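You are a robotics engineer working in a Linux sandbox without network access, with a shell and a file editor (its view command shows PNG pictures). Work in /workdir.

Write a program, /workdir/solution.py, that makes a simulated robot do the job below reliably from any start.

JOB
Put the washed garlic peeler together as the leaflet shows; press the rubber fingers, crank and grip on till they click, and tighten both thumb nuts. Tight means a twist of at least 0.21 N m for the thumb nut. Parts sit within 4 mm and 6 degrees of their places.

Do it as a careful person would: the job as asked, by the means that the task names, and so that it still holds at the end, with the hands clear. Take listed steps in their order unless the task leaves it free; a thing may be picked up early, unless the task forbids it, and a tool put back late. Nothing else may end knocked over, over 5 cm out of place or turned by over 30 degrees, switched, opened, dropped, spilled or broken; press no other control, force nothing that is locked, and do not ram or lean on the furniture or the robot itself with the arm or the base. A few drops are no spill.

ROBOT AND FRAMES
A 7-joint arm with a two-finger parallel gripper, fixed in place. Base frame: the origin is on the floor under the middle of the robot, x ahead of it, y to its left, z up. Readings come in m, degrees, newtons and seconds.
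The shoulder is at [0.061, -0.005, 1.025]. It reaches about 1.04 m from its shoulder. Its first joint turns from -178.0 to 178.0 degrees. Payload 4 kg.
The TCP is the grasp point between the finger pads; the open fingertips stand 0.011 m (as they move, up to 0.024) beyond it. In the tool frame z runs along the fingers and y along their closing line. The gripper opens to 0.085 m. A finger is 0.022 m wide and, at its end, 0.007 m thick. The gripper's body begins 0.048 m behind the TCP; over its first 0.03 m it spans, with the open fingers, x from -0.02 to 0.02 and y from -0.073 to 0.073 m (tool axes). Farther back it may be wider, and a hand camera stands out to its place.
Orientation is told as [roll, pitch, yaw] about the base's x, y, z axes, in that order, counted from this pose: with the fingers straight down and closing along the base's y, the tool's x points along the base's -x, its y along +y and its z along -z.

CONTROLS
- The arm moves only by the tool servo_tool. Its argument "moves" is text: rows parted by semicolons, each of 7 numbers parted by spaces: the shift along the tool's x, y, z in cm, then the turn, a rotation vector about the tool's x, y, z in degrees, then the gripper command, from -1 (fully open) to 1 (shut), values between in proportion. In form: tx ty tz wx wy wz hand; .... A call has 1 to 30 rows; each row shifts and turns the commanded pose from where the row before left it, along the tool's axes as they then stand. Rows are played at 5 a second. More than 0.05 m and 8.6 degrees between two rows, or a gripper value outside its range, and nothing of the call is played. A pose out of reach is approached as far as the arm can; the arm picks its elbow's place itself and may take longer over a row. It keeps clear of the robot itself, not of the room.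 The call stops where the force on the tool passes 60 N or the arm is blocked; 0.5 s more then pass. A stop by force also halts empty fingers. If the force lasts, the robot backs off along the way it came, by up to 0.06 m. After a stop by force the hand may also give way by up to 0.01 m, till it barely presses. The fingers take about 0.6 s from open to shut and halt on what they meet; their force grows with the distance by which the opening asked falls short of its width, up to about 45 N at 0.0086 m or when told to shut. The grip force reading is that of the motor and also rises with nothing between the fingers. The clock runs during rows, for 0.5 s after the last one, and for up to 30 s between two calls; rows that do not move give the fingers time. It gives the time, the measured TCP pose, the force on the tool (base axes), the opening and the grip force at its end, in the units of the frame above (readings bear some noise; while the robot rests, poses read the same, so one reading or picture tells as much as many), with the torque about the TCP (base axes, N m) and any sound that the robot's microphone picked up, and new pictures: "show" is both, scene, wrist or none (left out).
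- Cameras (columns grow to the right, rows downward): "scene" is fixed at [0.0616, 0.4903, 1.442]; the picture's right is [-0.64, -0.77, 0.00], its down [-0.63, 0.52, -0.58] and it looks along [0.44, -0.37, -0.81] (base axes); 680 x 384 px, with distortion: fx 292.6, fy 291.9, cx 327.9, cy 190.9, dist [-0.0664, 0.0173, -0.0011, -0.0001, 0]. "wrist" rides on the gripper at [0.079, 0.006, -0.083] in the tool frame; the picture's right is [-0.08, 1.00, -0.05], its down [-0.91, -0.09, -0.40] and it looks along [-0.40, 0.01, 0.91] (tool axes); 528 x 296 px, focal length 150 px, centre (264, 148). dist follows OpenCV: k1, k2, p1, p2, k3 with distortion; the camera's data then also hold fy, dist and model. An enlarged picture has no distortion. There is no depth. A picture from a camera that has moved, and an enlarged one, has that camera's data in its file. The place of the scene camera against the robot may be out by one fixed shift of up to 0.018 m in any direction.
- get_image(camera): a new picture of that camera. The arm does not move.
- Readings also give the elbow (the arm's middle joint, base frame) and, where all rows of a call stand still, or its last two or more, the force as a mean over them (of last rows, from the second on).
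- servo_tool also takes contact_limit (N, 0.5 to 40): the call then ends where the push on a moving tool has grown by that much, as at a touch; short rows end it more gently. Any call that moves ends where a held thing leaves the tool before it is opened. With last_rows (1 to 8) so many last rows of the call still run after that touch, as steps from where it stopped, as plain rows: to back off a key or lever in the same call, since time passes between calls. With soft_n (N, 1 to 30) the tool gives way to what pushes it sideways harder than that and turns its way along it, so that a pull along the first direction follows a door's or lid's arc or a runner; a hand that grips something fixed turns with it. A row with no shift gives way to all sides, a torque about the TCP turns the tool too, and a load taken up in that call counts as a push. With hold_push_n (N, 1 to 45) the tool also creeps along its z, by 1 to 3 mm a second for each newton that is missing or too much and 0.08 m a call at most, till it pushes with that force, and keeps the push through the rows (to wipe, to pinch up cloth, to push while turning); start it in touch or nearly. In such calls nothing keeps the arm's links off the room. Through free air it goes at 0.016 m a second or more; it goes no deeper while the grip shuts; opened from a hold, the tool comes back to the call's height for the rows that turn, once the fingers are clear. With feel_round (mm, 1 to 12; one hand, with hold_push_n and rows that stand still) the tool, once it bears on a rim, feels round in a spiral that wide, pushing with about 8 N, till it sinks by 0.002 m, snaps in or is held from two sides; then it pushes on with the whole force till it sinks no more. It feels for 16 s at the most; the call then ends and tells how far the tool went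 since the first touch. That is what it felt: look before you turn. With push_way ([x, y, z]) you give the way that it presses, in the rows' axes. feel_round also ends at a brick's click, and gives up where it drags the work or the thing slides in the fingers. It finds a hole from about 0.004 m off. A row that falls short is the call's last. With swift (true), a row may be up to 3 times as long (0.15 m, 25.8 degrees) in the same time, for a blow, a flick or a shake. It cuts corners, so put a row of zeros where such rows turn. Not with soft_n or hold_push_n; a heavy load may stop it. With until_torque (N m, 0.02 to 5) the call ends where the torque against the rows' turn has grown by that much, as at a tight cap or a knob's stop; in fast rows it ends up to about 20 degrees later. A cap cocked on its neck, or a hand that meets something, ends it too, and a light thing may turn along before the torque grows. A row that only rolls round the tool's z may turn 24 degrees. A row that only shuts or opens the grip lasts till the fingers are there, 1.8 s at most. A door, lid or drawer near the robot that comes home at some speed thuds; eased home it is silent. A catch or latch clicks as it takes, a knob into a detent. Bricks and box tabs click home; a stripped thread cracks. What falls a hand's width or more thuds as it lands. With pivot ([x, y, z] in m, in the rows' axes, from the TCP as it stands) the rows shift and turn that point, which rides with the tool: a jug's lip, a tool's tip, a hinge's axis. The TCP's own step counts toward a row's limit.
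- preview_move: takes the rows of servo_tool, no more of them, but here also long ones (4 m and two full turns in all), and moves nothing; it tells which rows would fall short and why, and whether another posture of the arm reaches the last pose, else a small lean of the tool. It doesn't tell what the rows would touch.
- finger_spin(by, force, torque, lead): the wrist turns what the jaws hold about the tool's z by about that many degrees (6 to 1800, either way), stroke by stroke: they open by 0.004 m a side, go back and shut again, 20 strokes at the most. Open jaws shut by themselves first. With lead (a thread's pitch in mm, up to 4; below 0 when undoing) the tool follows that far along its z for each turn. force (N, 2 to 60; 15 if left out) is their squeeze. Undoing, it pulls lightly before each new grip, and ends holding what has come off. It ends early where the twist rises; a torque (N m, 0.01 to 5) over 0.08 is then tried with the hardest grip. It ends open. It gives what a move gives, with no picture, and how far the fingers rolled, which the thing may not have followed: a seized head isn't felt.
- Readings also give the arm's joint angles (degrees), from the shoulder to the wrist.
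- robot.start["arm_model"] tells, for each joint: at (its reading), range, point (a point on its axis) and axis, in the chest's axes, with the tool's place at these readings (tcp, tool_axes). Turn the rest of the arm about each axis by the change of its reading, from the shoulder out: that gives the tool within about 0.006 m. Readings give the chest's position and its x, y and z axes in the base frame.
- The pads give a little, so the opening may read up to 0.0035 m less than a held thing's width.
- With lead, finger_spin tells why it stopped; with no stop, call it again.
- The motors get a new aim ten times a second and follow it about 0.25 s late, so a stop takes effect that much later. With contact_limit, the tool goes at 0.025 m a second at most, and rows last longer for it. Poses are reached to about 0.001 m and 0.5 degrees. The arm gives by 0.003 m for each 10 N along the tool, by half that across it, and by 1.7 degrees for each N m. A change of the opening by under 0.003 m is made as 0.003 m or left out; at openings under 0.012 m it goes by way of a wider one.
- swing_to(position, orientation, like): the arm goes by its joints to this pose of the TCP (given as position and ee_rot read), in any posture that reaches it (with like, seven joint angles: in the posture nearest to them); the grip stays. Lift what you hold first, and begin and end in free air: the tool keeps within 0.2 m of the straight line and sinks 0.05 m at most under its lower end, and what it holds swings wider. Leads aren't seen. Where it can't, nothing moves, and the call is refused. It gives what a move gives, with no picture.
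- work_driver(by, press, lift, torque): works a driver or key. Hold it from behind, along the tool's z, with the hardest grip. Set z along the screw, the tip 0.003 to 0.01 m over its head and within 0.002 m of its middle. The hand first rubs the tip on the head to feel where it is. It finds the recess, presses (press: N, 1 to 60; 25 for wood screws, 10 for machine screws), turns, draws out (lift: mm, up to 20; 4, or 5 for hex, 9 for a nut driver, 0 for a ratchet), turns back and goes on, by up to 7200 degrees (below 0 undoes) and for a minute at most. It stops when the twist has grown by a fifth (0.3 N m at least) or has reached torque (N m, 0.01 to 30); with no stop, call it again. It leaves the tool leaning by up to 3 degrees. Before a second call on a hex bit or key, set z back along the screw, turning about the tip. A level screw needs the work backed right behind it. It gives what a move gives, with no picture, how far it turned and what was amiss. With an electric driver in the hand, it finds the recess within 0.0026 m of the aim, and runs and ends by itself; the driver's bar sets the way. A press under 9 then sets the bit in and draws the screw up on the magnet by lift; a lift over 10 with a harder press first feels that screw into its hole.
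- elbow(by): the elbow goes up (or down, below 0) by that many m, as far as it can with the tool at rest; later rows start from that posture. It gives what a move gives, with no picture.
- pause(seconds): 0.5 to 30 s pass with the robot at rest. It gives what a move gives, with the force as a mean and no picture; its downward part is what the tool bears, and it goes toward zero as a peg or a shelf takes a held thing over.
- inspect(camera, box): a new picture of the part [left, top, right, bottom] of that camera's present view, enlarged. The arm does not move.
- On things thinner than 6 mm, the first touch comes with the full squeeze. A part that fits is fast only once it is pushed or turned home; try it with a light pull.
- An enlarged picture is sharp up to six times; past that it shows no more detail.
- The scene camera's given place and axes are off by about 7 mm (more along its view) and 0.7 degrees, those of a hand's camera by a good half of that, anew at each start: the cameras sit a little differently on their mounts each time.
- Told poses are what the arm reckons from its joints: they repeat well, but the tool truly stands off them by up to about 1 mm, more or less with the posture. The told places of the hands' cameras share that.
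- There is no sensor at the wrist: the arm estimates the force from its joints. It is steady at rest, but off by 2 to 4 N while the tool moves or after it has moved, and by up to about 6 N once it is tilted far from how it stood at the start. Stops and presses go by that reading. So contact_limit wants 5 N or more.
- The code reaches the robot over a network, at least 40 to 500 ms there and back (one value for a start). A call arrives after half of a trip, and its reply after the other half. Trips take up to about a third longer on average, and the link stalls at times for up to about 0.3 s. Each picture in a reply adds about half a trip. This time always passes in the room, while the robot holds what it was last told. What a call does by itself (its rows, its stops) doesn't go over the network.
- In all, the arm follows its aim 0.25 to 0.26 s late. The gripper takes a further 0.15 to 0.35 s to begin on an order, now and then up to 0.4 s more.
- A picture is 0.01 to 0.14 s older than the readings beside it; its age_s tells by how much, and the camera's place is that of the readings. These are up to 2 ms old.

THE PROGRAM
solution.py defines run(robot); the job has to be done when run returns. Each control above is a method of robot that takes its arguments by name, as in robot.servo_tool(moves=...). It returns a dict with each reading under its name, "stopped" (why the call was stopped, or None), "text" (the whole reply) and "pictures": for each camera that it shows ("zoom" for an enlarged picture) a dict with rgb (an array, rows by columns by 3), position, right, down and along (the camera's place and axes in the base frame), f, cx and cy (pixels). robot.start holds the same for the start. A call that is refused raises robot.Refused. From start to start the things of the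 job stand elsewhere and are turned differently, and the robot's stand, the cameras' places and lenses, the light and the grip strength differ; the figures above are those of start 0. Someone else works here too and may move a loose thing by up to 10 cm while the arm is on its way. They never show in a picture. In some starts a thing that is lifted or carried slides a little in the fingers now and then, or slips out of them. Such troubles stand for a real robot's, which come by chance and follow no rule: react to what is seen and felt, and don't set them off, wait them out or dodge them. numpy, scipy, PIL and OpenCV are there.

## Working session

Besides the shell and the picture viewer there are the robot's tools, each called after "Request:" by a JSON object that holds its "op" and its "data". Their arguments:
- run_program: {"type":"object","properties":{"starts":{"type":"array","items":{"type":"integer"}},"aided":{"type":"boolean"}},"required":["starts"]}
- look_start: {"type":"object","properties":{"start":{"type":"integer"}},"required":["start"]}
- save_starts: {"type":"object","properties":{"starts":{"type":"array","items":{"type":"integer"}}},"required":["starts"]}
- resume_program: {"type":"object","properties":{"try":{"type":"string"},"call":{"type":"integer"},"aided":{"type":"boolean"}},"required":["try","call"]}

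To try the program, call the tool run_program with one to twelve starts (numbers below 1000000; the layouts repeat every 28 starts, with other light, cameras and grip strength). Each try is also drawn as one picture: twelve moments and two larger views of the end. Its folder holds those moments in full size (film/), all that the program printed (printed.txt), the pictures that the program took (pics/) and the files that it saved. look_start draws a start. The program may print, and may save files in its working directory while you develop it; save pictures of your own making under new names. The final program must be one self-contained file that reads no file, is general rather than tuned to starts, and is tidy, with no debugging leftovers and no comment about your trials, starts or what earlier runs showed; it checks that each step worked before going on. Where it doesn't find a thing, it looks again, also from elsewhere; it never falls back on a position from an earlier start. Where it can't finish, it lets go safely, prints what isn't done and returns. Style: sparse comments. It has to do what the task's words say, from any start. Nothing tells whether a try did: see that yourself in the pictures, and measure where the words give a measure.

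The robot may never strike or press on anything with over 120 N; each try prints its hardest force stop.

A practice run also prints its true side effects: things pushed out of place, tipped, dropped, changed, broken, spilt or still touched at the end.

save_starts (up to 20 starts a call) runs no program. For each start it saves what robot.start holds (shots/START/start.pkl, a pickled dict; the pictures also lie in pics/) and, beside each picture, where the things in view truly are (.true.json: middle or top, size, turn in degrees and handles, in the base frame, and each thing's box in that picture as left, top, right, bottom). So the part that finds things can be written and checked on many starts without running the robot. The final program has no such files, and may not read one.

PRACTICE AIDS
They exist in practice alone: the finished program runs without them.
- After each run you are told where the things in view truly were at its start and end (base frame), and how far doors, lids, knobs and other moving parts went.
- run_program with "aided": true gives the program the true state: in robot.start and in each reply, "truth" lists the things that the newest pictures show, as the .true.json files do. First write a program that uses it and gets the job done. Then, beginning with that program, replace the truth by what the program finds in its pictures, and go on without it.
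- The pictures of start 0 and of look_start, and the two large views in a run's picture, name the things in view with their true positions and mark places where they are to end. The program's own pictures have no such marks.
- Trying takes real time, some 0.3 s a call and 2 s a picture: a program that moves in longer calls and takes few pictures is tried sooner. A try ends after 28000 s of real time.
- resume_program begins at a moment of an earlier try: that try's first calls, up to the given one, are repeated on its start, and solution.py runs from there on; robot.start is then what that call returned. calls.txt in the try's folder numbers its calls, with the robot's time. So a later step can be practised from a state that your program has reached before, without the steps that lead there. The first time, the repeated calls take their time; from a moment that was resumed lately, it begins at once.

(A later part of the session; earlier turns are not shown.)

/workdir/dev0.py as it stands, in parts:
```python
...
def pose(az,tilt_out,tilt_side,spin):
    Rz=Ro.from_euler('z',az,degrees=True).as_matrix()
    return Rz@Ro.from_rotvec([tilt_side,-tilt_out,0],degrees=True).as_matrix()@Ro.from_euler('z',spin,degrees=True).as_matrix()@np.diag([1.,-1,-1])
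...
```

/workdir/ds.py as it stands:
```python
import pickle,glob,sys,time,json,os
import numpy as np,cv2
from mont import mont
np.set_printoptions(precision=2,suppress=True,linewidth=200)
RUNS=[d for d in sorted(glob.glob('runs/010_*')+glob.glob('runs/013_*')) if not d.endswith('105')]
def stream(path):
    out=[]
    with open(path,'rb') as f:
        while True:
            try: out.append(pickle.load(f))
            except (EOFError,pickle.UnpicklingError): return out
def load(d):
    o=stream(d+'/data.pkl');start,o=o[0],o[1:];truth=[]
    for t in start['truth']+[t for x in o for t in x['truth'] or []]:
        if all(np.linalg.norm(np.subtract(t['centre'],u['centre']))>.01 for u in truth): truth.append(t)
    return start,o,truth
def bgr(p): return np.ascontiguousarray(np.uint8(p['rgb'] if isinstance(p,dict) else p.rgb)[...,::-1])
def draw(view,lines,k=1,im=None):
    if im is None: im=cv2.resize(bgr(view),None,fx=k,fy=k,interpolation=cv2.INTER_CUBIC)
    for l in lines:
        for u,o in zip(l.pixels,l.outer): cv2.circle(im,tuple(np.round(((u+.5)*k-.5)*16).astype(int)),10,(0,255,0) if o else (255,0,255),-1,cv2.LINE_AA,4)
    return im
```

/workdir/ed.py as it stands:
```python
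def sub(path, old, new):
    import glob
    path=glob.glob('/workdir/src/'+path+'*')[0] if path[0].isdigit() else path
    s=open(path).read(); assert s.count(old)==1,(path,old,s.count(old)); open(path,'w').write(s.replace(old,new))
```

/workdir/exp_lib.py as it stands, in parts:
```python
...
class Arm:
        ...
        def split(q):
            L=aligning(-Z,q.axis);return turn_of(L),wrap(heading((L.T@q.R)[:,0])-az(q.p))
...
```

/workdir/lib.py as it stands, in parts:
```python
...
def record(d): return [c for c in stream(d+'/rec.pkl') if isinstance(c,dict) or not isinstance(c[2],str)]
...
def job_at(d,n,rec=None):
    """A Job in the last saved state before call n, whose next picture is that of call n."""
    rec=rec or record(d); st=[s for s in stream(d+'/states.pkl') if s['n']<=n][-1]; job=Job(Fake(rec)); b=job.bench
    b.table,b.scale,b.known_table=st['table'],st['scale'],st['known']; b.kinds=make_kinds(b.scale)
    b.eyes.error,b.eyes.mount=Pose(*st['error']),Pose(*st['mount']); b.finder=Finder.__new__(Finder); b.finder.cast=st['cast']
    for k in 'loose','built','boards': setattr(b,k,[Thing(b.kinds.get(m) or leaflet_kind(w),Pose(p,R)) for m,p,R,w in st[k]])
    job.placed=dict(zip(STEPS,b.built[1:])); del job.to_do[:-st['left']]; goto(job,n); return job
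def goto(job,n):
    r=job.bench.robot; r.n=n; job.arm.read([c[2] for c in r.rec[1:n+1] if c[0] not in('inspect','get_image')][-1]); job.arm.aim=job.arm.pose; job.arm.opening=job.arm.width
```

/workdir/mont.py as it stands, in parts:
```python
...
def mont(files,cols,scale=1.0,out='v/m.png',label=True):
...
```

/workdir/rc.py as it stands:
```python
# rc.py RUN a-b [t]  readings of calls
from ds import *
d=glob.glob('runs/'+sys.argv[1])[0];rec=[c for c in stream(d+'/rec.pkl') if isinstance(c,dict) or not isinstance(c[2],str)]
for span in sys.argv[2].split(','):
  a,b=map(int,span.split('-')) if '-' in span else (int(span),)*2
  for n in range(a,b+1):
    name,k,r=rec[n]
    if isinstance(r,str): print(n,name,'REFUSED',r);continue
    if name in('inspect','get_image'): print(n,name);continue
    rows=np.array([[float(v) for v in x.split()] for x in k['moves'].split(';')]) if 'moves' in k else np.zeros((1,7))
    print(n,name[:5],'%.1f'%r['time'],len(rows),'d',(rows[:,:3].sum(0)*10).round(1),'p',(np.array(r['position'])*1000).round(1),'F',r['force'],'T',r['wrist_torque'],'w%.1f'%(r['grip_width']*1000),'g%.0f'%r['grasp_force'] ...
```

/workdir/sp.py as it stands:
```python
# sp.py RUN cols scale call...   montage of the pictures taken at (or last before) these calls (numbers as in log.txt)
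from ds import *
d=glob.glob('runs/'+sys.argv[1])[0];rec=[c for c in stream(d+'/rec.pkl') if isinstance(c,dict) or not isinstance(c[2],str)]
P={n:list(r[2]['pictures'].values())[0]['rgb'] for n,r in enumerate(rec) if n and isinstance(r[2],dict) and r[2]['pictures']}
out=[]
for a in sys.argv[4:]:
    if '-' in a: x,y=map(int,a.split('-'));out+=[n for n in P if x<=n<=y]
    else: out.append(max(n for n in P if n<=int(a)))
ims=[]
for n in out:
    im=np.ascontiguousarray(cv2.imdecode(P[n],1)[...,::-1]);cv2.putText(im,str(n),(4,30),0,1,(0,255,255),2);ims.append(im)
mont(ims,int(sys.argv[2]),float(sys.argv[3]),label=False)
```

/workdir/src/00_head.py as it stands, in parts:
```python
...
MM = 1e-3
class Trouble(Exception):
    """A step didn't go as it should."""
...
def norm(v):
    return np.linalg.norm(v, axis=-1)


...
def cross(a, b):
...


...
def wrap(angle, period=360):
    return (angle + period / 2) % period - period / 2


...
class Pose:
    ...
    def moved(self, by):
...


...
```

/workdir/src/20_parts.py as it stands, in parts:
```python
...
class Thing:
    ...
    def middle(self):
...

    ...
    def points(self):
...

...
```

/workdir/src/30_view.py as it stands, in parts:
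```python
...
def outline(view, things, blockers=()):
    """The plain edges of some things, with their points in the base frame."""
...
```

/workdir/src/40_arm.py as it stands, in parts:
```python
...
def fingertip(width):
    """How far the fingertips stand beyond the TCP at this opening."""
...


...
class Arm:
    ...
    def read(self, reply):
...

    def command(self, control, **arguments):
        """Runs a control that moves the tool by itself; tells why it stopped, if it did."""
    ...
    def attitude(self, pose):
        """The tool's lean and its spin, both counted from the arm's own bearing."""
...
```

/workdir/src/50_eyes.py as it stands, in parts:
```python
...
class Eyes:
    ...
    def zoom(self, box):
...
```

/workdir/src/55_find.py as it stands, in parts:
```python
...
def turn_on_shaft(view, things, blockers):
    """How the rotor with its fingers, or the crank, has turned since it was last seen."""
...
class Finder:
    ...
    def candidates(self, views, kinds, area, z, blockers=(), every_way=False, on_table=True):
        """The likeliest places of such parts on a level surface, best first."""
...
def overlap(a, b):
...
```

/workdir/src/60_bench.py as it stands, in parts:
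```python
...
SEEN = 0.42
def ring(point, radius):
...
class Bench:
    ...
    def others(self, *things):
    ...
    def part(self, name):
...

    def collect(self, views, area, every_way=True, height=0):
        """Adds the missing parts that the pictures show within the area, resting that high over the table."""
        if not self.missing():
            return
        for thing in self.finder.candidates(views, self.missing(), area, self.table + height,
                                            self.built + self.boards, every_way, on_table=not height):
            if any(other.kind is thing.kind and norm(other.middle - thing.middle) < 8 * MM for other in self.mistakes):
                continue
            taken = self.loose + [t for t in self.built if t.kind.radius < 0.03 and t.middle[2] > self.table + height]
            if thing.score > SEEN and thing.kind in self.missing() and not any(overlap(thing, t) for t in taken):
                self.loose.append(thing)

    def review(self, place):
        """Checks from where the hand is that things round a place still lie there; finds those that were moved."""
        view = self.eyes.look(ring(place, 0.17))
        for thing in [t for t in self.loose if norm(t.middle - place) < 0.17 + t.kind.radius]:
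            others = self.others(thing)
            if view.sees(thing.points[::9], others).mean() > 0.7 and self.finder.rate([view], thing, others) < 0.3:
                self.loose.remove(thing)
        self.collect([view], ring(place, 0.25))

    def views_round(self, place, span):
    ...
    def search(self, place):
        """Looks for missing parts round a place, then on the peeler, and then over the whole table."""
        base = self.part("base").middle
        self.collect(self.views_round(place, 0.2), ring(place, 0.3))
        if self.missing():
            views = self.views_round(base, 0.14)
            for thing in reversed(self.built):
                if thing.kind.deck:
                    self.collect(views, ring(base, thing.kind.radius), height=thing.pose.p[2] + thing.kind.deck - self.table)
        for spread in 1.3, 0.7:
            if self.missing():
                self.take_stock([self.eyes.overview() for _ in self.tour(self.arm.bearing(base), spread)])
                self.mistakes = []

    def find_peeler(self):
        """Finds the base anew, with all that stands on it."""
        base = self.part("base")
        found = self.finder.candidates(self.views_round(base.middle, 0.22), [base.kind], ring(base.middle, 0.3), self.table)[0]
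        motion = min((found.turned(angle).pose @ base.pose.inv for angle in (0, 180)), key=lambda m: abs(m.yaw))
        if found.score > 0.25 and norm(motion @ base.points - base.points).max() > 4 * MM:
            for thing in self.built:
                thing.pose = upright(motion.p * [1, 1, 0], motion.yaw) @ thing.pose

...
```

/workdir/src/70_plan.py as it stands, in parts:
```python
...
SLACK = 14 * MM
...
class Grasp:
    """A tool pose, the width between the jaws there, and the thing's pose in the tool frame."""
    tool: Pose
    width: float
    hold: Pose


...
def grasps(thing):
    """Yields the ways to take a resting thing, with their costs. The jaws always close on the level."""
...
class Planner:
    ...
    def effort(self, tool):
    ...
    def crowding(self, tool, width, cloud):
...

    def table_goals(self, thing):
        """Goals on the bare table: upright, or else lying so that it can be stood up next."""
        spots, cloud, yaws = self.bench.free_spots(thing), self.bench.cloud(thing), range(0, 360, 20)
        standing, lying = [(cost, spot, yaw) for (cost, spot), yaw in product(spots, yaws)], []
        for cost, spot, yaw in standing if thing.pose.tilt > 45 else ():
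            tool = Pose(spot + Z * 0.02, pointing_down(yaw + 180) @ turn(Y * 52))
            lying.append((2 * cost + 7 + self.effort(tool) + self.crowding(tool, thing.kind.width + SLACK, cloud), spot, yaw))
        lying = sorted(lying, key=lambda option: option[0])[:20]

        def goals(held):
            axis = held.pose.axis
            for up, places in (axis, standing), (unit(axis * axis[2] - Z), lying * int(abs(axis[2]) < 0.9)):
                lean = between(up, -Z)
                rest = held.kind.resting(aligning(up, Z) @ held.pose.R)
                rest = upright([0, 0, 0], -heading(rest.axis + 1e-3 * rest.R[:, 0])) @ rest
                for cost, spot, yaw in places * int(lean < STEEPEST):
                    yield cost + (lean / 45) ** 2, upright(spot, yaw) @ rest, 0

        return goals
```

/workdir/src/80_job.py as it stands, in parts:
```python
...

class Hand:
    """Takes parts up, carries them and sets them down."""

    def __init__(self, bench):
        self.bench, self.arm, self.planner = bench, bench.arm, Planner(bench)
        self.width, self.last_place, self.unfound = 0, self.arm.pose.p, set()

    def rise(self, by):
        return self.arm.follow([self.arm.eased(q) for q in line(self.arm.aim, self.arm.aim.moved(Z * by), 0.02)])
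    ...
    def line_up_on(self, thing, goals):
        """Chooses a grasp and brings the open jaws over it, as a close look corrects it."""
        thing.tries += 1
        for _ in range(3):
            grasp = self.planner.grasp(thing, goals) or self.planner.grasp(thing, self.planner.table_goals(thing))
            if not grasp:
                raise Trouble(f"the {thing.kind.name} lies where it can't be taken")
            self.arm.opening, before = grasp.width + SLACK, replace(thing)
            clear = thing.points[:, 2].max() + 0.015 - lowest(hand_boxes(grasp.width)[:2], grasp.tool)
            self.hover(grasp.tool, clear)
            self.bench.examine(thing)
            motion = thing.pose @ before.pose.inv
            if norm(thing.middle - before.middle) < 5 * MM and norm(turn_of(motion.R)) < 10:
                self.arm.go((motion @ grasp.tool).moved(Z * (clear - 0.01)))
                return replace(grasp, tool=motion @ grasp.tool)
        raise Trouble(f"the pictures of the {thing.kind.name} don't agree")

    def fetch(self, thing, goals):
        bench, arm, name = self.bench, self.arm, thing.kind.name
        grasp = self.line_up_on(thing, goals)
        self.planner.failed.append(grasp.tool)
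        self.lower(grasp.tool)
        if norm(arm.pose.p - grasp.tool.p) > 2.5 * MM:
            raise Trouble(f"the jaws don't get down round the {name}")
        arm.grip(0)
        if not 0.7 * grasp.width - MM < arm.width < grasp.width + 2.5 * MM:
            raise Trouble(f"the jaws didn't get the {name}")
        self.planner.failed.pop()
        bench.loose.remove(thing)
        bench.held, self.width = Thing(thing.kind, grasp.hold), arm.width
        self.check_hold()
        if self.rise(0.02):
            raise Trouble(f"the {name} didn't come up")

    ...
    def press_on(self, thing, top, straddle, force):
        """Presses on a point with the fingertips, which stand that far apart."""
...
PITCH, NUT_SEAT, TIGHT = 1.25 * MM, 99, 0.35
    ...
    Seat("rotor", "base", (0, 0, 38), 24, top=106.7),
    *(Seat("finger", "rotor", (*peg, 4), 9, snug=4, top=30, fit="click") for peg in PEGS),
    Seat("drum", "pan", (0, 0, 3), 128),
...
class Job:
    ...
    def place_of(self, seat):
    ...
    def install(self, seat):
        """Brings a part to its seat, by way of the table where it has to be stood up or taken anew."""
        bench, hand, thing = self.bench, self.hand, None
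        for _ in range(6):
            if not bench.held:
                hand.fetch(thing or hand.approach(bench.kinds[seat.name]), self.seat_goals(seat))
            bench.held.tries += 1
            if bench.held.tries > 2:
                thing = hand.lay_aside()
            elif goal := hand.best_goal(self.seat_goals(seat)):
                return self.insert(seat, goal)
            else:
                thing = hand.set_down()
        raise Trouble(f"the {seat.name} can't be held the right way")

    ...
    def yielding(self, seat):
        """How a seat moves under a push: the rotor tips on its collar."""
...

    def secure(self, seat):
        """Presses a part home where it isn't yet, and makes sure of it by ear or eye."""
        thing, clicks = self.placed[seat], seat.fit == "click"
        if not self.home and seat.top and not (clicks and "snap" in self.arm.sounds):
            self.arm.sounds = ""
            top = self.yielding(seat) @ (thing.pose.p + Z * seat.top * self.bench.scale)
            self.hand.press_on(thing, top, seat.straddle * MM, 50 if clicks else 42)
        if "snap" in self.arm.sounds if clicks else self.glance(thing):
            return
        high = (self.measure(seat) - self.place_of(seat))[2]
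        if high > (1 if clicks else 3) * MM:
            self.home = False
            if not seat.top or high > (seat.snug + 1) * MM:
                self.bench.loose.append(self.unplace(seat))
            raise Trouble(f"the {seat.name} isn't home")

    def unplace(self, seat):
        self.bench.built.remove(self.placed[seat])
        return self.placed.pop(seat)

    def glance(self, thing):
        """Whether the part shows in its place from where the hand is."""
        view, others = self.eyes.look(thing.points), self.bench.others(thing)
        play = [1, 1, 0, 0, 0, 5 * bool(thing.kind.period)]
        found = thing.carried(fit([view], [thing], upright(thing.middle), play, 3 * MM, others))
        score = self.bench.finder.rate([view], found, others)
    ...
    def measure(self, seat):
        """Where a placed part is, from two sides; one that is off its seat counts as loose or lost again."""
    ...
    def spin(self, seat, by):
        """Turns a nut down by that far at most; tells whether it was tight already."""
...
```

```bash
cd /workdir && export OMP_NUM_THREADS=1; grep -h "finger_spin" runs/025_start158/log.txt | tail -7 | cut -c80-420; grep -v elbow runs/025_start162/log.txt | awk '($1>=596 && $1<=665) || ($1>=158 && $1<=185)' | cut -c1-200; python rc.py 025_start162 598-604,169-178 | cut -c1-190
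```

```text
871.1 F [-0.9, -3.8, -0.4] w41.2 fingers rolled: 480.0 | strokes: 5 | stopped: the twist at the wrist rose to the torque asked for
870.3 F [-1.1, -3.3, 0.2] w41.2 fingers rolled: 152.0 | strokes: 3 | stopped: the twist at the wrist rose to the torque asked for
871.3 F [-1.1, -3.7, -0.4] w41.6 fingers rolled: 210.0 | strokes: 4 | stopped: the twist at the wrist rose to the torque asked for
870.7 F [-3.2, -1.6, 0.1] w41.2 fingers rolled: 1.0 | strokes: 2 | stopped: the twist at the wrist rose to the torque asked for
871.1 F [-1.4, -2.6, 0.3] w41.2 fingers rolled: 349.0 | strokes: 4 | stopped: the twist at the wrist rose to the torque asked for
870.3 F [-1.5, -1.6, -0.1] w41.2 fingers rolled: 1.0 | strokes: 2 | stopped: the twist at the wrist rose to the torque asked for
871.2 F [-0.6, -1.3, -1.4] w41.2 fingers rolled: 22.0 | strokes: 2 | stopped: the twist at the wrist rose to the torque asked for
 158  238.8 p051 grasp cost 9.1 att [ 0.  0.  0. 31.] w15 r0.39
 161  242.7 p052 examine finger[231 351 747] tilt90 s0.93
 161  242.7 p052 grasp cost 5.2 att [-13.  27.   0.  26.] w15 r0.40
 164  246.9 p053 examine finger[231 351 747] tilt90 s0.96
 168  252.1 p054 check_hold finger change [0.8 0.2 0. ] [-0.  -0.1  0. ] score 0.64 w 12.9
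 169  253.7 p054 fetch finger tool err [-0.1  0.5  0.7] [-0.2  0.1 -0.1] width 12.9/15.2 j [83 53 18 85 -3 72 26]
 171  261.5 p054    > servo_tool {} z800.5 F [0.4, -0.5, -0.2] w12.9 out of reach, approached as far as the arm can: row 1 (row 1: the arm would meet the robot's body; short by 0.016 m and 0.0 degrees
 173  263.8 p054    > servo_tool {} z800.6 F [2.7, -1.1, 0.3] w12.9 out of reach, approached as far as the arm can: row 1 (row 1: the arm would meet the robot's body; short by 0.016 m and 0.0 degrees)
 174  267.9 p054 TROUBLE the arm was stopped on its way: out of reach
 179  276.8 p055 check_hold finger* change [0.1 0.1 0.1] [-0.   0.2  0. ] score 0.86 w 12.9
 183  283.1 p055 set_down finger[302 347 754] tilt0 s0.00 att [ 44. -41.   0.  47.] j [  8  53  -6 134  84 -55   8]
 183  283.1 p055 grasp cost 2.9 att [ 0.  0.  0. 20.] w15 r0.42
 185  304.6 p055    > swing_to {'position': [0.34633070004993655, 0.4099659992594625, 1.0998796170826255], 'orientation': [0, 0, -124.93602257493], 'like': [55.06397742506996, 25, 0, 65, 0, 90, 0]} z1
 597  924.2 p145 check_hold finger change [0.1 0.1 0.1] [ 0. -1.  0.] score 0.85 w 12.9
 598  925.8 p145 fetch finger tool err [-0.3  0.1  0.1] [-0.1  0.1 -0.2] width 12.9/15.2 j [ 32  57  23  65 -22  62 -53]
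 601  931.8 p146 sight rotor moved [ 0.4 -0.7] score 0.87
 604  935.3 p147 check_hold finger* change [ 0.1 -0.1 -0. ] [ 0.   0.4 -0. ] score 0.97 w 14.5
 604  935.3 p147 TROUBLE the finger can't be lined up as it is held
 608  942.5 p148 check_hold finger* change [ 0.1 -0.  -0.1] [-0.   0.2 -0. ] score 0.89 w 14.9
 612  948.4 p148 set_down finger[302 362 754] tilt0 s0.00 att [ 0. -0.  0. 79.] j [ 43  36 -18 106  16  39  65]
 612  948.4 p148 grasp cost 11.0 att [ 0.  0.  0. 64.] w15 r0.44
 614  951.2 p149 examine finger[302 362 754] tilt0 s0.98
 618  956.4 p150 check_hold finger change [-0.4 -0.1  0.1] [-0.  -0.8 -0. ] score 0.68 w 12.5
 619  957.9 p150 fetch finger tool err [-0.1 -0.2 -0.3] [-0.   0.1 -0.1] width 12.5/15.2 j [ 47  38 -13 107  13  36  52]
 622  960.5 p151 check_hold finger* change [-0.  -0.2  0. ] [-0.  0.  0.] score 0.80 w 12.5
 626  966.5 p151 set_down finger[302 362 754] tilt0 s0.00 att [ 1. -0.  0. 64.] j [ 46  36 -14 107  12  39  54]
 626  966.5 p151 grasp cost 11.0 att [ 0.  0.  0. 34.] w15 r0.44
 628  969.7 p152 examine finger[303 363 755] tilt0 s0.98
 632  974.7 p153 check_hold finger change [0.2 0.2 0.1] [ 0.  -0.6  0. ] score 0.86 w 11.9
 633  976.2 p153 fetch finger tool err [ 0.1  0.3 -0.3] [-0.2  0.2 -0. ] width 11.9/15.2 j [ 53  38  -5 107   5  36  30]
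 636  979.8 p154 check_hold finger* change [-1.5  0.1  4.4] [-0.  2.  0.] score 0.79 w 11.9
 640  985.5 p154 set_down finger[302 362 754] tilt0 s0.00 att [-1.  0.  0. 74.] j [ 47  36 -15 106  16  40  58]
 640  985.5 p154 grasp cost 0.1 att [  0.   0.   0. -26.] w15 r0.44
 642  990.7 p155 examine finger[302 363 754] tilt0 s0.98
 646  995.8 p156 check_hold finger change [0.  0.2 0.1] [ 0.  -0.8  0. ] score 0.81 w 12.5
 647  997.2 p156 fetch finger tool err [-0.4  0.1 -0.1] [-0.  -0.1  0.1] width 12.5/15.2 j [ 64  37  11 108 -11  36 -16]
 650 1001.4 p157 sight rotor moved [-0.2  0. ] score 0.86
 653 1004.9 p158 check_hold finger* change [ 0.1 -0.2 -0.1] [ 0.   0.5 -0. ] score 0.92 w 14.5
 653 1004.9 p158 TROUBLE the finger can't be lined up as it is held
 656 1008.1 p159 sight rotor moved [-0.  0.] score 0.85
 659 1011.7 p160 check_hold finger* change [ 0.1 -0.  -0.1] [-0.   0.2 -0. ] score 0.97 w 14.9
 659 1011.7 p160 TROUBLE the finger can't be lined up as it is held
 663 1019.9 p160    > servo_tool {'contact_limit': 8} z773.7 F [0.0, 0.7, 2.1] w14.9 stopped in row 9: touch
 664 1021.5 p160    > servo_tool {'contact_limit': 8} z773.7 F [-0.9, 1.7, 0.0] w14.9 stopped in row 4: touch
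 664 1021.5 p160 lower err [ 0.   0.3 14.9] [-0.1 -0.1 -0.3] F [-0.9  1.7  0. ]
598 servo 925.8 2 d [ -0.   0. -20.] p [635.2 227.8 794.2] F [1.6, 0.2, -1.8] T [-0.37, 0.27, 0.08] w12.9 g43  
599 servo 930.6 20 d [-165.3  -65.9 -146.1] p [435.  286.5 938.9] F [2.8, 2.3, -0.9] T [-0.58, 0.48, -0.13] w12.9 g43  
600 servo 931.8 2 d [-0.1  0.2  3.6] p [435.1 286.7 934.9] F [1.7, 1.5, 1.9] T [-0.59, 0.38, -0.1] w12.9 g43  
601 inspect
602 servo 934.0 2 d [-0.8  0.8 15.8] p [436.1 285.5 919.6] F [0.7, -1.0, 0.2] T [-0.1, 0.01, -0.01] w12.9 g42  
603 servo 935.3 3 d [-1.5 -0.1 82.6] p [435.8 285.3 836.4] F [2.7, 1.7, -1.5] T [-0.65, 0.37, -0.03] w14.5 g43  
604 inspect
169 servo 253.7 2 d [-10.    0.  -17.3] p [230.6 366.5 787.7] F [-0.8, 0.0, -1.1] T [-0.18, -0.11, 0.11] w12.9 g43  
170 servo 260.5 18 d [-3.6 40.6 -0.5] p [282.5 347.3 819.9] F [0.7, 0.4, -1.1] T [-0.28, 0.15, -0.12] w12.9 g42  
171 servo 261.5 2 d [-31.1  -0.   17.9] p [282.5 347.9 800.5] F [0.4, -0.5, -0.2] T [-0.04, 0.13, 0.19] w12.9 g42  
172 servo 262.8 3 d [16.7  0.6 -9.9] p [282.1 347.  819.8] F [1.3, -0.7, -2.3] T [-0.18, 0.01, 0.14] w12.9 g42  
173 servo 263.8 2 d [-31.   -0.1  18. ] p [281.9 347.1 800.6] F [2.7, -1.1, 0.3] T [-0.13, 0.38, 0.04] w12.9 g42  
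174 servo 267.9 17 d [  1.5 -38.8 -39. ] p [231.1 365.8 819.6] F [0.1, 1.0, -0.2] T [-0.35, 0.17, -0.12] w12.9 g43  
175 servo 269.3 3 d [-25.1   0.  -43.3] p [231.3 365.4 870.1] F [1.4, 1.4, -1.4] T [-0.47, 0.19, 0.01] w12.9 g43  
176 servo 272.8 13 d [-51.4  75.7  46.4] p [305.8 326.7 799.6] F [-2.2, -0.4, 1.3] T [-0.58, -0.03, -0.38] w12.9 g42  
177 elbow 275.6 1 d [0. 0. 0.] p [305.7 326.9 799.6] F [-0.3, -2.0, 0.0] T [-0.18, 0.15, -0.04] w12.9 g43  
178 servo 276.8 2 d [-13.3   0.1   8.1] p [305.3 327.1 784.1] F [0.2, -2.1, 3.9] T [-0.66, 0.19, -0.08] w12.9 g43  
```

```bash
cd /workdir && export OMP_NUM_THREADS=1; cat > st.py <<'E'
# st.py glob : statistics of how far parts stay short, of presses and of true offsets
import re,glob,sys,numpy as np,collections
S=collections.defaultdict(list);T=collections.defaultdict(list);P=collections.Counter()
for g in sys.argv[1:]:
  for f in sorted(glob.glob('runs/%s/log.txt'%g)):
    name=None;low=[]
    for l in open(f):
        m=re.search(r'check_hold (\w+)',l)
        if m: name=m[1]
        if ' sight ' in l: low=[]
        m=re.search(r'lower err \[(.*?)\]',l)
        if m: low.append(float(m[1].split()[2])-1.5)
        if 'feel_round' in l: P[name,'feel']+=1
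        if 'press_on' in l: P[name,'press_on']+=1
        m=re.search(r'mount (\w+) cpu \d+( TRUE .*? \[(.*?)\])?',l)
        if m and low: S[m[1]].append(low[0]); P[name,'n']+=1
        if m and m[3]: T[m[1]].append(np.array(m[3].split(),float))
for k,v in S.items(): print(k,len(v),'short',np.percentile(v,[0,10,50,90,97,100]).round(1),'feel',P[k,'feel'],'press_on',P[k,'press_on'],'true z',np.percentile(np.array(T[k])[:,2],[0,10,50,90,100]).round(1) if T[k] else '')
E
python st.py '02[45]_*'
```

```text
pan 14 short [-1.  -0.7 -0.4 -0.1 -0.   0. ] feel 0 press_on 0 true z [-0.2 -0.2  0.4  1.1  1.2]
collar 14 short [-0.7 -0.6 -0.4 -0.2 -0.1  0. ] feel 0 press_on 0 true z [-0.6 -0.4  0.6  0.9  1.5]
rotor 14 short [-0.8 -0.7 -0.2  0.1  0.1  0.1] feel 0 press_on 0 true z [-0.4 -0.   0.4  1.   1.3]
finger 71 short [-2.  -1.  -0.4  0.4  1.7  3. ] feel 0 press_on 16 true z [-23.2  -0.3   0.6   1.4   1.5]
drum 9 short [-0.4 -0.3  0.   2.5  8.7 11.4] feel 1 press_on 0 true z [0.6 0.9 1.4 1.8 1.8]
lid 9 short [-0.4 -0.3  0.2  0.8  1.   1. ] feel 0 press_on 0 true z [0.3 0.5 1.4 1.9 2.1]
bush 9 short [2.2 2.4 4.1 5.  5.4 5.6] feel 1 press_on 9 true z [0.6 0.8 1.1 1.8 2.1]
stopper 9 short [2.5 2.6 4.8 6.  7.  7.4] feel 0 press_on 9 true z [0.2 0.5 1.  1.3 1.5]
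nut 18 short [-1.7 -0.4  2.7  6.3  6.9  7.4] feel 9 press_on 0 true z [-7.4 -7.1 -5.2 -3.1 -2.4]
crank 9 short [-0.3 -0.1  0.2  0.4  0.6  0.6] feel 0 press_on 1 true z [-38.1 -38.  -36.5 -35.4 -35. ]
grip 9 short [-1.  -0.9 -0.4 -0.2 -0.   0. ] feel 0 press_on 0 true z [-50.9 -50.9 -48.7 -47.3 -46.9]
```

```bash
cd /workdir && for f in runs/02[45]_*/log.txt; do grep -v elbow $f | grep -B6 "mount finger" | grep -B5 "press_on" | grep -v "^--" | grep "press\|snap\|check_hold" | sed "s|^|${f:14:3}|" | cut -c1-150; done | head -70
```

```text
155 317  478.5 p090 check_hold finger* change [-0.1  0.   0.1] [-0.  -0.2 -0. ] score 0.84 w 13.6
155 324  487.2 p090 press way [-0.2  0.7 -9. ] now [-1.   0.5 -9.5] [ 0.1  0.1 -0. ] F [-2.6 -0.1  2.1]
155 331  496.7 p090 press way [-0.4  0.5 -3. ] now [-0.1 -0.1 -1.1] [0. 0. 0.] F [-1.1  1.1  1.9]
155 332  497.8 p090 press_on end [-0.2  0.3 -4.4]
155 366  542.8 p100 check_hold finger* change [-0.1  0.1  0.1] [-0.1 -0.2 -0. ] score 0.84 w 13.6
155 373  551.4 p100 press way [-0.7 -0.5 -9. ] now [-0.7 -0.5 -9.1] [0.1 0.1 0. ] F [-1.1  0.3  1.2]
155 381  567.0 p100 press way [-0.5 -0.2 -3. ] now [-0.5 -0.4 -2.1] [0. 0. 0.] F [-2.2 -0.3  1.8]
155 382  568.1 p100 press_on end [-0.9 -0.7 -6. ]
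155 436  653.1 p114 check_hold finger* change [-0.1  0.1  0.1] [ 0.  -0.2  0. ] score 0.87 w 13.9
155 443  661.8 p114 press way [-1.  -0.3 -9. ] now [ 0.2  0.6 -8.6] [ 0.3 -0.4 -0. ] F [-1.5 -1.4 -1.1]
155 451  677.5 p114 press way [-0.5 -0.4 -3. ] now [-1.   0.3 -1.7] [ 0.1 -0.   0. ] F [-0.5 -0.1  0.4]
155 452  678.5 p114 press_on end [-1.4  0.4 -4.8]
155 486  733.8 p124 check_hold finger* change [-0.1 -0.   0.1] [-0.  -0.2 -0. ] score 0.94 w 13.9
155 493  742.4 p124 press way [ 0.1  0.4 -9. ] now [-0.3 -0.3 -9.4] [-0.1  0.  -0. ] F [-0.2  0.   1.3]
155 501  752.4 p124 press way [-0.8  0.  -6. ] now [-0.9  0.  -6.1] [ 0.  -0.1  0. ] F [-2.  -2.4  1.5]
155 502  753.5 p124 press_on end [-0.7  0.3 -8.7]
161 214  352.3 p062 check_hold finger* change [-5.1 -0.   3.2] [-0.  -2.3  0. ] score 0.50 w 13.7
161 223  365.0 p062 press way [ -1.4  -3.9 -21. ] now [-0.3 -0.2 -8.5] [ 0.1  0.1 -0.4] F [ 2.2 -0.3  7. ]
161 233  384.6 p062    > servo_tool {} z833.7 F [-5.7, -2.8, 21.2] w0.0 heard: snap
161 234  385.9 p062 press way [ -0.6  -2.  -12. ] now [-1.8 -0.1 -1.5] [-0.  -0.   0.1] F [ 0.8 -0.4  4.6]
161 235  387.1 p062 press_on end [-1.3 -0.4 -3.4]
```

```bash
cd /workdir && export OMP_NUM_THREADS=1; python - <<'E'
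from ed import sub
s=open('src/60_bench.py').read()
a=s.index('    def collect('); b=s.index('    def review(')
sub('60',s[a:b],'''    def collect(self, views, area, every_way=True, decks=()):
        """Adds the missing parts that the pictures show on that area of the table, or lying on one of the decks."""
        missing, fixed, found = self.missing(), self.built + self.boards, []
        surfaces = [(area, self.table)] + [(ring(t.middle, t.kind.radius), t.pose.p[2] + t.kind.deck) for t in decks]
        for area, z in surfaces if missing else ():
            found += self.finder.candidates(views, missing, area, z, fixed, every_way, on_table=z == self.table)
        for thing in sorted(found, key=lambda t: -t.score):
            if any(other.kind is thing.kind and norm(other.middle - thing.middle) < 8 * MM for other in self.mistakes):
                continue
            taken = self.loose + [t for t in self.built if t.kind.radius < 0.03 and t.middle[2] > thing.points[:, 2].min()]
            if thing.score > SEEN and thing.kind in self.missing() and not any(overlap(thing, t) for t in taken):
                self.loose.append(thing)

''')
sub('60','''        """Looks for missing parts round a place, then on the peeler, and then over the whole table."""
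        base = self.part("base").middle
        self.collect(self.views_round(place, 0.2), ring(place, 0.3))
        if self.missing():
            views = self.views_round(base, 0.14)
            for thing in reversed(self.built):
                if thing.kind.deck:
                    self.collect(views, ring(base, thing.kind.radius), height=thing.pose.p[2] + thing.kind.deck - self.table)
''','''        """Looks for missing parts round a place, then on and round the peeler, and then over the whole table."""
        base = self.part("base").middle
        if norm((place - base)[:2]) > 0.15:
            self.collect(self.views_round(place, 0.2), ring(place, 0.3))
        if self.missing():
            views = self.views_round(base, 0.17)
            self.follow_rotor(views[0])
            self.collect(views, ring(base, 0.3), decks=[thing for thing in self.built if thing.kind.deck])
''')
sub('60','''    def find_peeler(self):''','''    def follow_rotor(self, view):
        """Notes how the rotor has turned, as long as it lies open."""
        group = [thing for thing in self.built if thing.kind.name in ("rotor", "finger")]
        if self.built[-1] in group:
            motion = turn_on_shaft(view, group, self.others(*group))
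            for thing in group:
                thing.pose = motion @ thing.pose

    def find_peeler(self):''')
sub('70','''    """A tool pose, the width between the jaws there, and the thing's pose in the tool frame."""
    tool: Pose
    width: float
    hold: Pose
''','''    """A tool pose, the width between the jaws there, the thing's pose in the tool frame, and the jaws' extra opening."""
    tool: Pose
    width: float
    hold: Pose
    slack: float = SLACK
''')
sub('70','''    def table_goals(self, thing):''','''    def pinch(self, thing):
        """A makeshift grasp with the pads' edges, to get a thing out of a tight place, or None."""
        cloud, best, choice = self.bench.cloud(thing), np.inf, None
        for (cost, grasp), share in product(grasps(thing), (0, 0.5, -0.5, 1, -1)):
            way = cross(Z, grasp.tool.R[:, 1])
            reach = thing.kind.height / 2 + 3 * MM if abs(way @ thing.pose.axis) > 0.7 else 7 * MM
            pads = grasp.tool @ (Z * (fingertip(grasp.width) - 7 * MM))
            tool = grasp.tool.moved(way * ((thing.middle - pads) @ way + share * reach))
            cost += 2 * abs(share) + self.effort(tool)
            if cost < best and (cost := cost + self.crowding(tool, grasp.width + SLACK / 3, cloud)) < best:
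                best, choice = cost, Grasp(tool, grasp.width, tool.inv @ grasp.tool @ grasp.hold, SLACK / 3)
        return choice

    def table_goals(self, thing):''')
sub('80','''        thing.tries += 1
        for _ in range(3):
            grasp = self.planner.grasp(thing, goals) or self.planner.grasp(thing, self.planner.table_goals(thing))
            if not grasp:
                raise Trouble(f"the {thing.kind.name} lies where it can't be taken")
            self.arm.opening, before = grasp.width + SLACK, replace(thing)
''','''        planner = self.planner
        thing.tries += 1
        for _ in range(3):
            grasp = planner.grasp(thing, goals) or planner.grasp(thing, planner.table_goals(thing)) or planner.pinch(thing)
            if not grasp:
                self.bench.loose.remove(thing)
                raise Trouble(f"the {thing.kind.name} lies where it can't be taken")
            self.arm.opening, before = grasp.width + grasp.slack, replace(thing)
''')
sub('80','''Thing(thing.kind, grasp.hold), arm.width''','''Thing(thing.kind, grasp.hold, tries=TRIES_PER_HOLD * (grasp.slack < SLACK)), arm.width''')
sub('80','''class Hand:''','''TRIES_PER_HOLD = 2


class Hand:''')
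sub('80','bench.held.tries > 2:','bench.held.tries > TRIES_PER_HOLD:')
sub('80','9, snug=4, top=30','9, snug=3, top=30')
s=open('src/80_job.py').read()
a=s.index('    def secure('); b=s.index('    def unplace(')
sub('80',s[a:b],'''    def secure(self, seat):
        """Presses a part home where it isn't yet, and makes sure of it by ear or eye."""
        thing, clicks = self.placed[seat], seat.fit == "click"
        if clicks and "snap" in self.arm.sounds:
            return
        if seat.top and not self.home:
            if clicks:
                self.stand_off(seat)
            top = self.yielding(seat) @ (thing.pose.p + Z * seat.top * self.bench.scale)
            self.hand.press_on(thing, top, seat.straddle * MM, 50 if clicks else 42)
        if "snap" in self.arm.sounds if clicks else self.glance(thing):
            return
        if self.stand_off(seat) > (1 if clicks else 3):
            self.home = False
            raise Trouble(f"the {seat.name} isn't home")

    def stand_off(self, seat):
        """By how many mm a placed part stands high; one that can't be pressed home from there counts as loose again."""
        high = (self.measure(seat) - self.place_of(seat))[2] / MM
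        if not -5 < high < (seat.snug + 1 if seat.top else 3):
            self.bench.loose.append(self.unplace(seat))
            raise Trouble(f"the {seat.name} isn't on its seat")
        return high

''')
E
cat > t_resc.py <<'E'
from lib import *
for d,ns,k in ('runs/025_start154',(258,260),2),('runs/025_start160',(546,548),2),('runs/025_start155',(228,230),2),('runs/025_start162',(428,430),3):
    rec=record(d); job=job_at(d,ns[0],rec); b=job.bench; views=[]
    for n in ns: goto(job,n); views.append(b.eyes.zoom([0]*4))
    b.loose=[t for t in b.loose if t.kind.name!='finger']; t0=time.time()
    y=b.part('rotor').pose.yaw; b.follow_rotor(views[0]); base=b.part('base').middle
    b.collect(views,ring(base,.3),decks=[t for t in b.built if t.kind.deck])
    print(d,len(b.built)-4,'turned %.0f'%wrap(b.part('rotor').pose.yaw-y),'%.1f s'%(time.time()-t0))
    for t in b.loose:
        if t.kind.name=='finger':
            P=job.hand.planner; t0=time.time(); g=[P.grasp(t,P.table_goals(t)),P.pinch(t)]
            print('  ',((t.middle-base*[1,1,0]-Z*b.table)/MM).round(),'tilt %.0f s %.2f'%(t.pose.tilt,t.score),[x and job.arm.attitude(x.tool).round() for x in g],'%.1f s'%(time.time()-t0))
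E
python t_resc.py
```

```text
runs/025_start154 2 turned -2 3.1 s
   [-268.  202.    8.] tilt 90 s 0.93 [array([-35.,  15.,   0.,  67.]), array([ 0.,  0.,  0., 69.])] 0.5 s
   [-67.  66.  21.] tilt 90 s 0.86 [array([-30.,   4.,   0.,  83.]), array([-15.,  -2.,   0., -83.])] 1.0 s
   [-165.  -45.    8.] tilt 90 s 0.84 [array([-31.,  32.,   0.,  44.]), array([ 0.,  0.,  0., 46.])] 0.4 s
runs/025_start160 1 turned -6 3.1 s
   [112.  86.   8.] tilt 90 s 0.70 [array([ 0.,  0.,  0., 31.]), array([  0.,   0.,   0., -43.])] 0.6 s
   [99. 71.  8.] tilt 90 s 0.69 [None, None] 1.5 s
   [ 0. 63. 28.] tilt 180 s 0.49 [None, None] 3.6 s
   [ 5. 50. 55.] tilt 180 s 0.48 [None, array([-19., -23.,   0., -39.])] 2.2 s
runs/025_start155 1 turned -27 3.3 s
   [-83. 112.   8.] tilt 90 s 0.90 [array([  8.,  29.,   0., -15.]), array([  0.,   0.,   0., -15.])] 0.5 s
   [-5. 46. 50.] tilt 90 s 0.63 [array([-52.,   3.,   0., -94.]), array([-42.,  15.,   0.,  70.])] 1.6 s
   [-78. -69.   8.] tilt 90 s 0.57 [None, None] 1.9 s
   [-49.  67.   8.] tilt 90 s 0.47 [None, None] 2.6 s
runs/025_start162 2 turned 2 3.2 s
   [198. -63.   7.] tilt 90 s 0.93 [array([ 23., -47.,   0.,  26.]), array([ 0.,  0.,  0., 25.])] 0.5 s
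   [-185.  196.    7.] tilt 90 s 0.86 [array([ 14.,  26.,   0., -28.]), array([  0.,   0.,   0., -29.])] 0.5 s
   [-23.   1.  47.] tilt 90 s 0.77 [None, array([  4., -15.,   0.,  15.])] 1.6 s
   [-98.  -8.   7.] tilt 90 s 0.58 [None, None] 1.8 s
```

```bash
cd /workdir && export OMP_NUM_THREADS=1; python sp.py 025_start155 2 0.7 228 230; cp v/m.png v/m1.png; python sp.py 025_start162 2 0.7 428 430; python -c "
import cv2,numpy as np
cv2.imwrite('v/m.png',np.vstack([cv2.imread('v/m1.png'),cv2.imread('v/m.png')]))"
```

```text
(no output)
```

View /workdir/v/m.png

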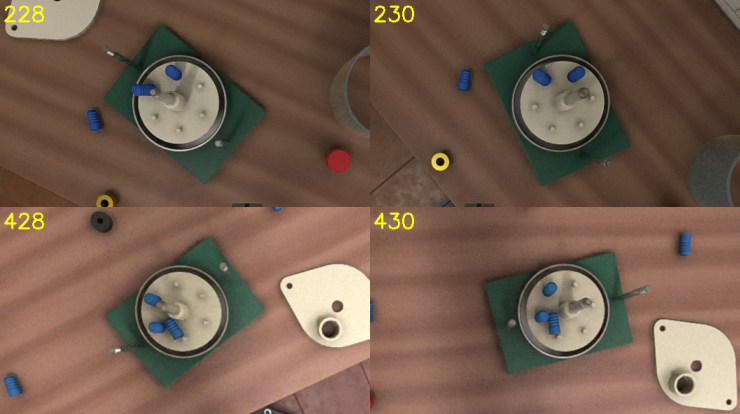

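```bash
cd /workdir && export OMP_NUM_THREADS=1; cat > t_resc2.py <<'E'
from lib import *
d,ns='runs/025_start155',(228,230)
rec=record(d); job=job_at(d,ns[0],rec); b=job.bench; views=[]
for n in ns: goto(job,n); views.append(b.eyes.zoom([0]*4))
ims=[draw(v,[outline(v,b.built[3:])],2)[100:500,300:760] for v in views]
b.follow_rotor(views[0])
ims+=[draw(v,[outline(v,b.built[3:])],2)[100:500,300:760] for v in views]
r=b.part('rotor')
for t in b.finder.candidates(views,[b.kinds['finger']],ring(r.middle,r.kind.radius),r.pose.p[2]+r.kind.deck,b.built,True,False)[:5]: print((t.middle-r.pose.p)/MM,t.pose.tilt,t.score)
mont(ims,4,.6)
E
python t_resc2.py; python rc.py 025_start155 193-217 | cut -c1-170
```

```text
[33.11 19.78 18.9 ] 9.47935662291539e-08 0.9621753647270848
[33.   18.18 18.88] 179.99999927810427 0.7924230275701741
[-4.41 46.77 11.92] 89.9673581835544 0.6290590410363618
[-7.88 46.29 18.83] 179.99999980334206 0.341703921291241
[-52.66 -50.43  11.85] 90.00832995131232 0.21247427192277876
193 servo 291.0 8 d [ 1.1 -0.3 13.5] p [408.  349.3 821.2] F [-1.4, -0.9, 4.7] T [0.06, -0.28, 0.2] w13.6 g36  
194 servo 292.1 2 d [ 3.4 -1.   0.3] p [406.2 352.1 820.3] F [0.3, -1.4, 3.9] T [0.03, 0.0, 0.2] w13.6 g36  
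195 servo 293.1 2 d [ 0.1 -0.1  3. ] p [406.6 352.4 820.1] F [-0.4, -1.0, 9.0] T [0.09, 0.06, 0.2] w13.6 g36  
196 servo 294.1 2 d [ 0.1 -0.6  3. ] p [406.8 352.5 819.8] F [-0.4, -0.9, 13.9] T [-0.02, 0.03, 0.21] w13.6 g36  
197 servo 295.2 2 d [ 0.1 -0.7  3. ] p [406.9 352.9 819.6] F [0.3, -0.3, 18.6] T [-0.05, 0.01, 0.22] w13.6 g36  
198 servo 296.2 2 d [-0.  -0.7  3. ] p [406.4 353.9 818.7] F [0.6, 0.4, 22.6] T [0.12, 0.11, 0.25] w13.6 g36  
199 servo 297.5 3 d [-0.6 -0.4  3.1] p [406.5 354.3 818.1] F [-0.2, 0.4, 26.6] T [0.24, 0.02, 0.24] w13.6 g36  
200 servo 298.7 3 d [-0.9 -0.7  3.2] p [406.5 354.7 817.1] F [0.0, 2.3, 28.4] T [0.24, -0.02, 0.24] w13.6 g36  
201 servo 300.0 3 d [-0.7 -0.6  3.1] p [406.9 354.9 816.2] F [0.6, 3.6, 30.3] T [0.04, -0.03, 0.25] w14.5 g36  
202 servo 301.0 2 d [-0.5 -0.7  3.1] p [407.2 354.1 815.2] F [0.2, 3.7, 34.9] T [-0.08, -0.09, 0.3] w15.1 g36  
203 servo 302.9 6 d [  4.8   6.  -20.6] p [407.9 352.5 814.1] F [1.2, -4.6, 2.6] T [0.38, -0.01, 0.12] w15.1 g36  
204 servo 304.1 1 d [0. 0. 0.] p [406.1 354.5 813.4] F [-0.9, 0.0, 1.2] T [0.03, -0.07, -0.03] w21.9 g0  
205 servo 305.2 2 d [ -6.2   0.8 -38.7] p [405.8 354.3 853. ] F [-0.7, -1.0, -1.8] T [0.06, -0.14, 0.06] w21.9 g0  
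206 servo 306.7 4 d [-9.1 -2.8  0.6] p [406.7 345.6 853.5] F [-0.8, 0.4, 1.9] T [-0.14, -0.24, 0.02] w0.0 g27  
207 servo 308.9 8 d [-0.1 -0.2 21.1] p [407.1 345.8 835.2] F [-1.6, -0.2, 6.1] T [0.02, -0.3, 0.2] w0.0 g27  
208 servo 309.9 2 d [ 0.2 -0.4  3. ] p [407.1 346.2 834.6] F [-1.5, -0.7, 9.3] T [0.06, -0.34, 0.17] w0.0 g27  
209 servo 311.0 2 d [-0.2 -0.6  3. ] p [407.6 346.4 834.2] F [-2.1, 0.5, 12.9] T [-0.01, -0.35, 0.15] w0.0 g28  
210 servo 312.0 2 d [ 0.2 -1.   3. ] p [407.6 346.7 833.6] F [-1.2, -0.9, 17.7] T [0.03, -0.29, 0.14] w0.0 g27  
211 servo 313.1 2 d [-0.4 -1.   3. ] p [407.1 346.4 833.3] F [-2.3, -0.5, 22.1] T [0.0, -0.28, 0.11] w0.0 g27  
212 servo 314.1 2 d [-0.2 -0.8  3. ] p [406.5 346.6 833. ] F [-3.1, -1.1, 27.2] T [0.03, -0.27, 0.09] w0.0 g28  
213 servo 315.1 2 d [-0.6 -0.8  3. ] p [406.2 347.1 832.5] F [-4.9, -0.4, 32.0] T [0.24, -0.4, 0.13] w0.0 g27  
214 servo 316.4 3 d [-0.6 -1.1  3. ] p [404.7 347.9 831.3] F [-5.4, 1.4, 34.1] T [0.28, -0.26, 0.22] w0.0 g27  
215 servo 317.6 3 d [-1.2 -0.4  3. ] p [402.7 339.4 808.2] F [0.4, -1.1, 1.0] T [0.25, 0.01, 0.14] w0.0 g28  
216 servo 318.5 1 d [-0.6 -1.4  2. ] p [401.7 338.2 806.3] F [0.6, -1.2, 1.4] T [0.3, 0.04, 0.18] w0.0 g27  
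217 servo 319.6 2 d [ -0.1   0.1 -20. ] p [402.2 337.3 826.2] F [-0.9, -0.4, 0.2] T [0.11, -0.16, 0.09] w0.0 g27  
```

View /workdir/v/m.png

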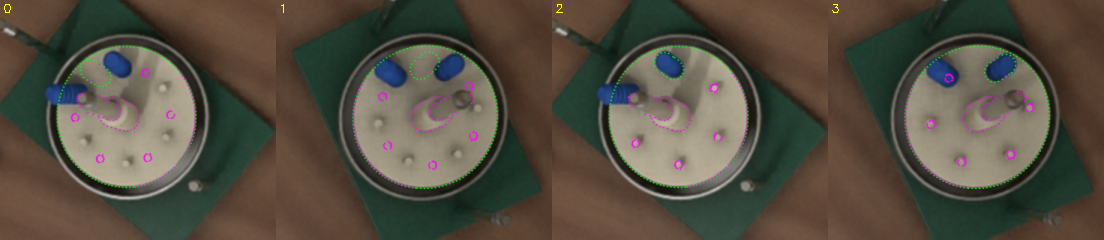

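```bash
cd /workdir && export OMP_NUM_THREADS=1; python - <<'E'
from ed import sub
sub('80','''    def spin(self, seat, by):''','''    def spin(self, seat, by, squeeze):''')
sub('80','''        stop = arm.command("finger_spin", by=float(np.clip(360 * by / PITCH, 30, 1800)), torque=TIGHT, lead=PITCH / MM)
''','''        angle = float(np.clip(360 * by / PITCH, 30, 1800))
        stop = arm.command("finger_spin", by=angle, force=squeeze, torque=TIGHT, lead=PITCH / MM) or ""
''')
sub('80','''N m", stop or "")''','''N m", stop)''')
sub('80','''in (stop or "") or''','''in stop or''')
sub('80','self.spin(seat, gap - leave)','self.spin(seat, gap - leave, 15)')
sub('80','self.spin(nut, 3 * MM)','self.spin(nut, 3 * MM, 35)')
E
./build.sh; python -c "import solution"; cat build.sh; cat src/00_head.py | head -40
```

```text
#!/bin/sh
# ./build.sh [final]
cd /workdir; cat src/[0-9]*.py > solution.py; [ "$1" = final ] || cat devtail.py >> solution.py
python -m py_compile solution.py && mkdir -p hist && cp solution.py hist/$(date +%d_%H%M%S).py
"""Puts the garlic peeler together with a wrist camera and a two-finger gripper."""
import re
from copy import copy
from dataclasses import dataclass, replace
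from functools import cache
from itertools import pairwise, product

import cv2
import numpy as np
from scipy import ndimage
from scipy.spatial import cKDTree
from scipy.spatial.transform import Rotation

X, Y, Z = np.eye(3)
MM = 1e-3


class Trouble(Exception):
    """A step didn't go as it should."""


def turn(vector):
    """Rotation matrix of a rotation vector in degrees."""
    return cv2.Rodrigues(np.radians(np.asarray(vector, float)))[0]


def turn_of(matrix):
    return Rotation.from_matrix(matrix).as_rotvec(degrees=True)


def norm(v):
    return np.linalg.norm(v, axis=-1)


def unit(v):
    return v / np.maximum(norm(v), 1e-12)[..., None]


def cross(a, b):
    (ax, ay, az), (bx, by, bz) = np.transpose(a), np.transpose(b)
```

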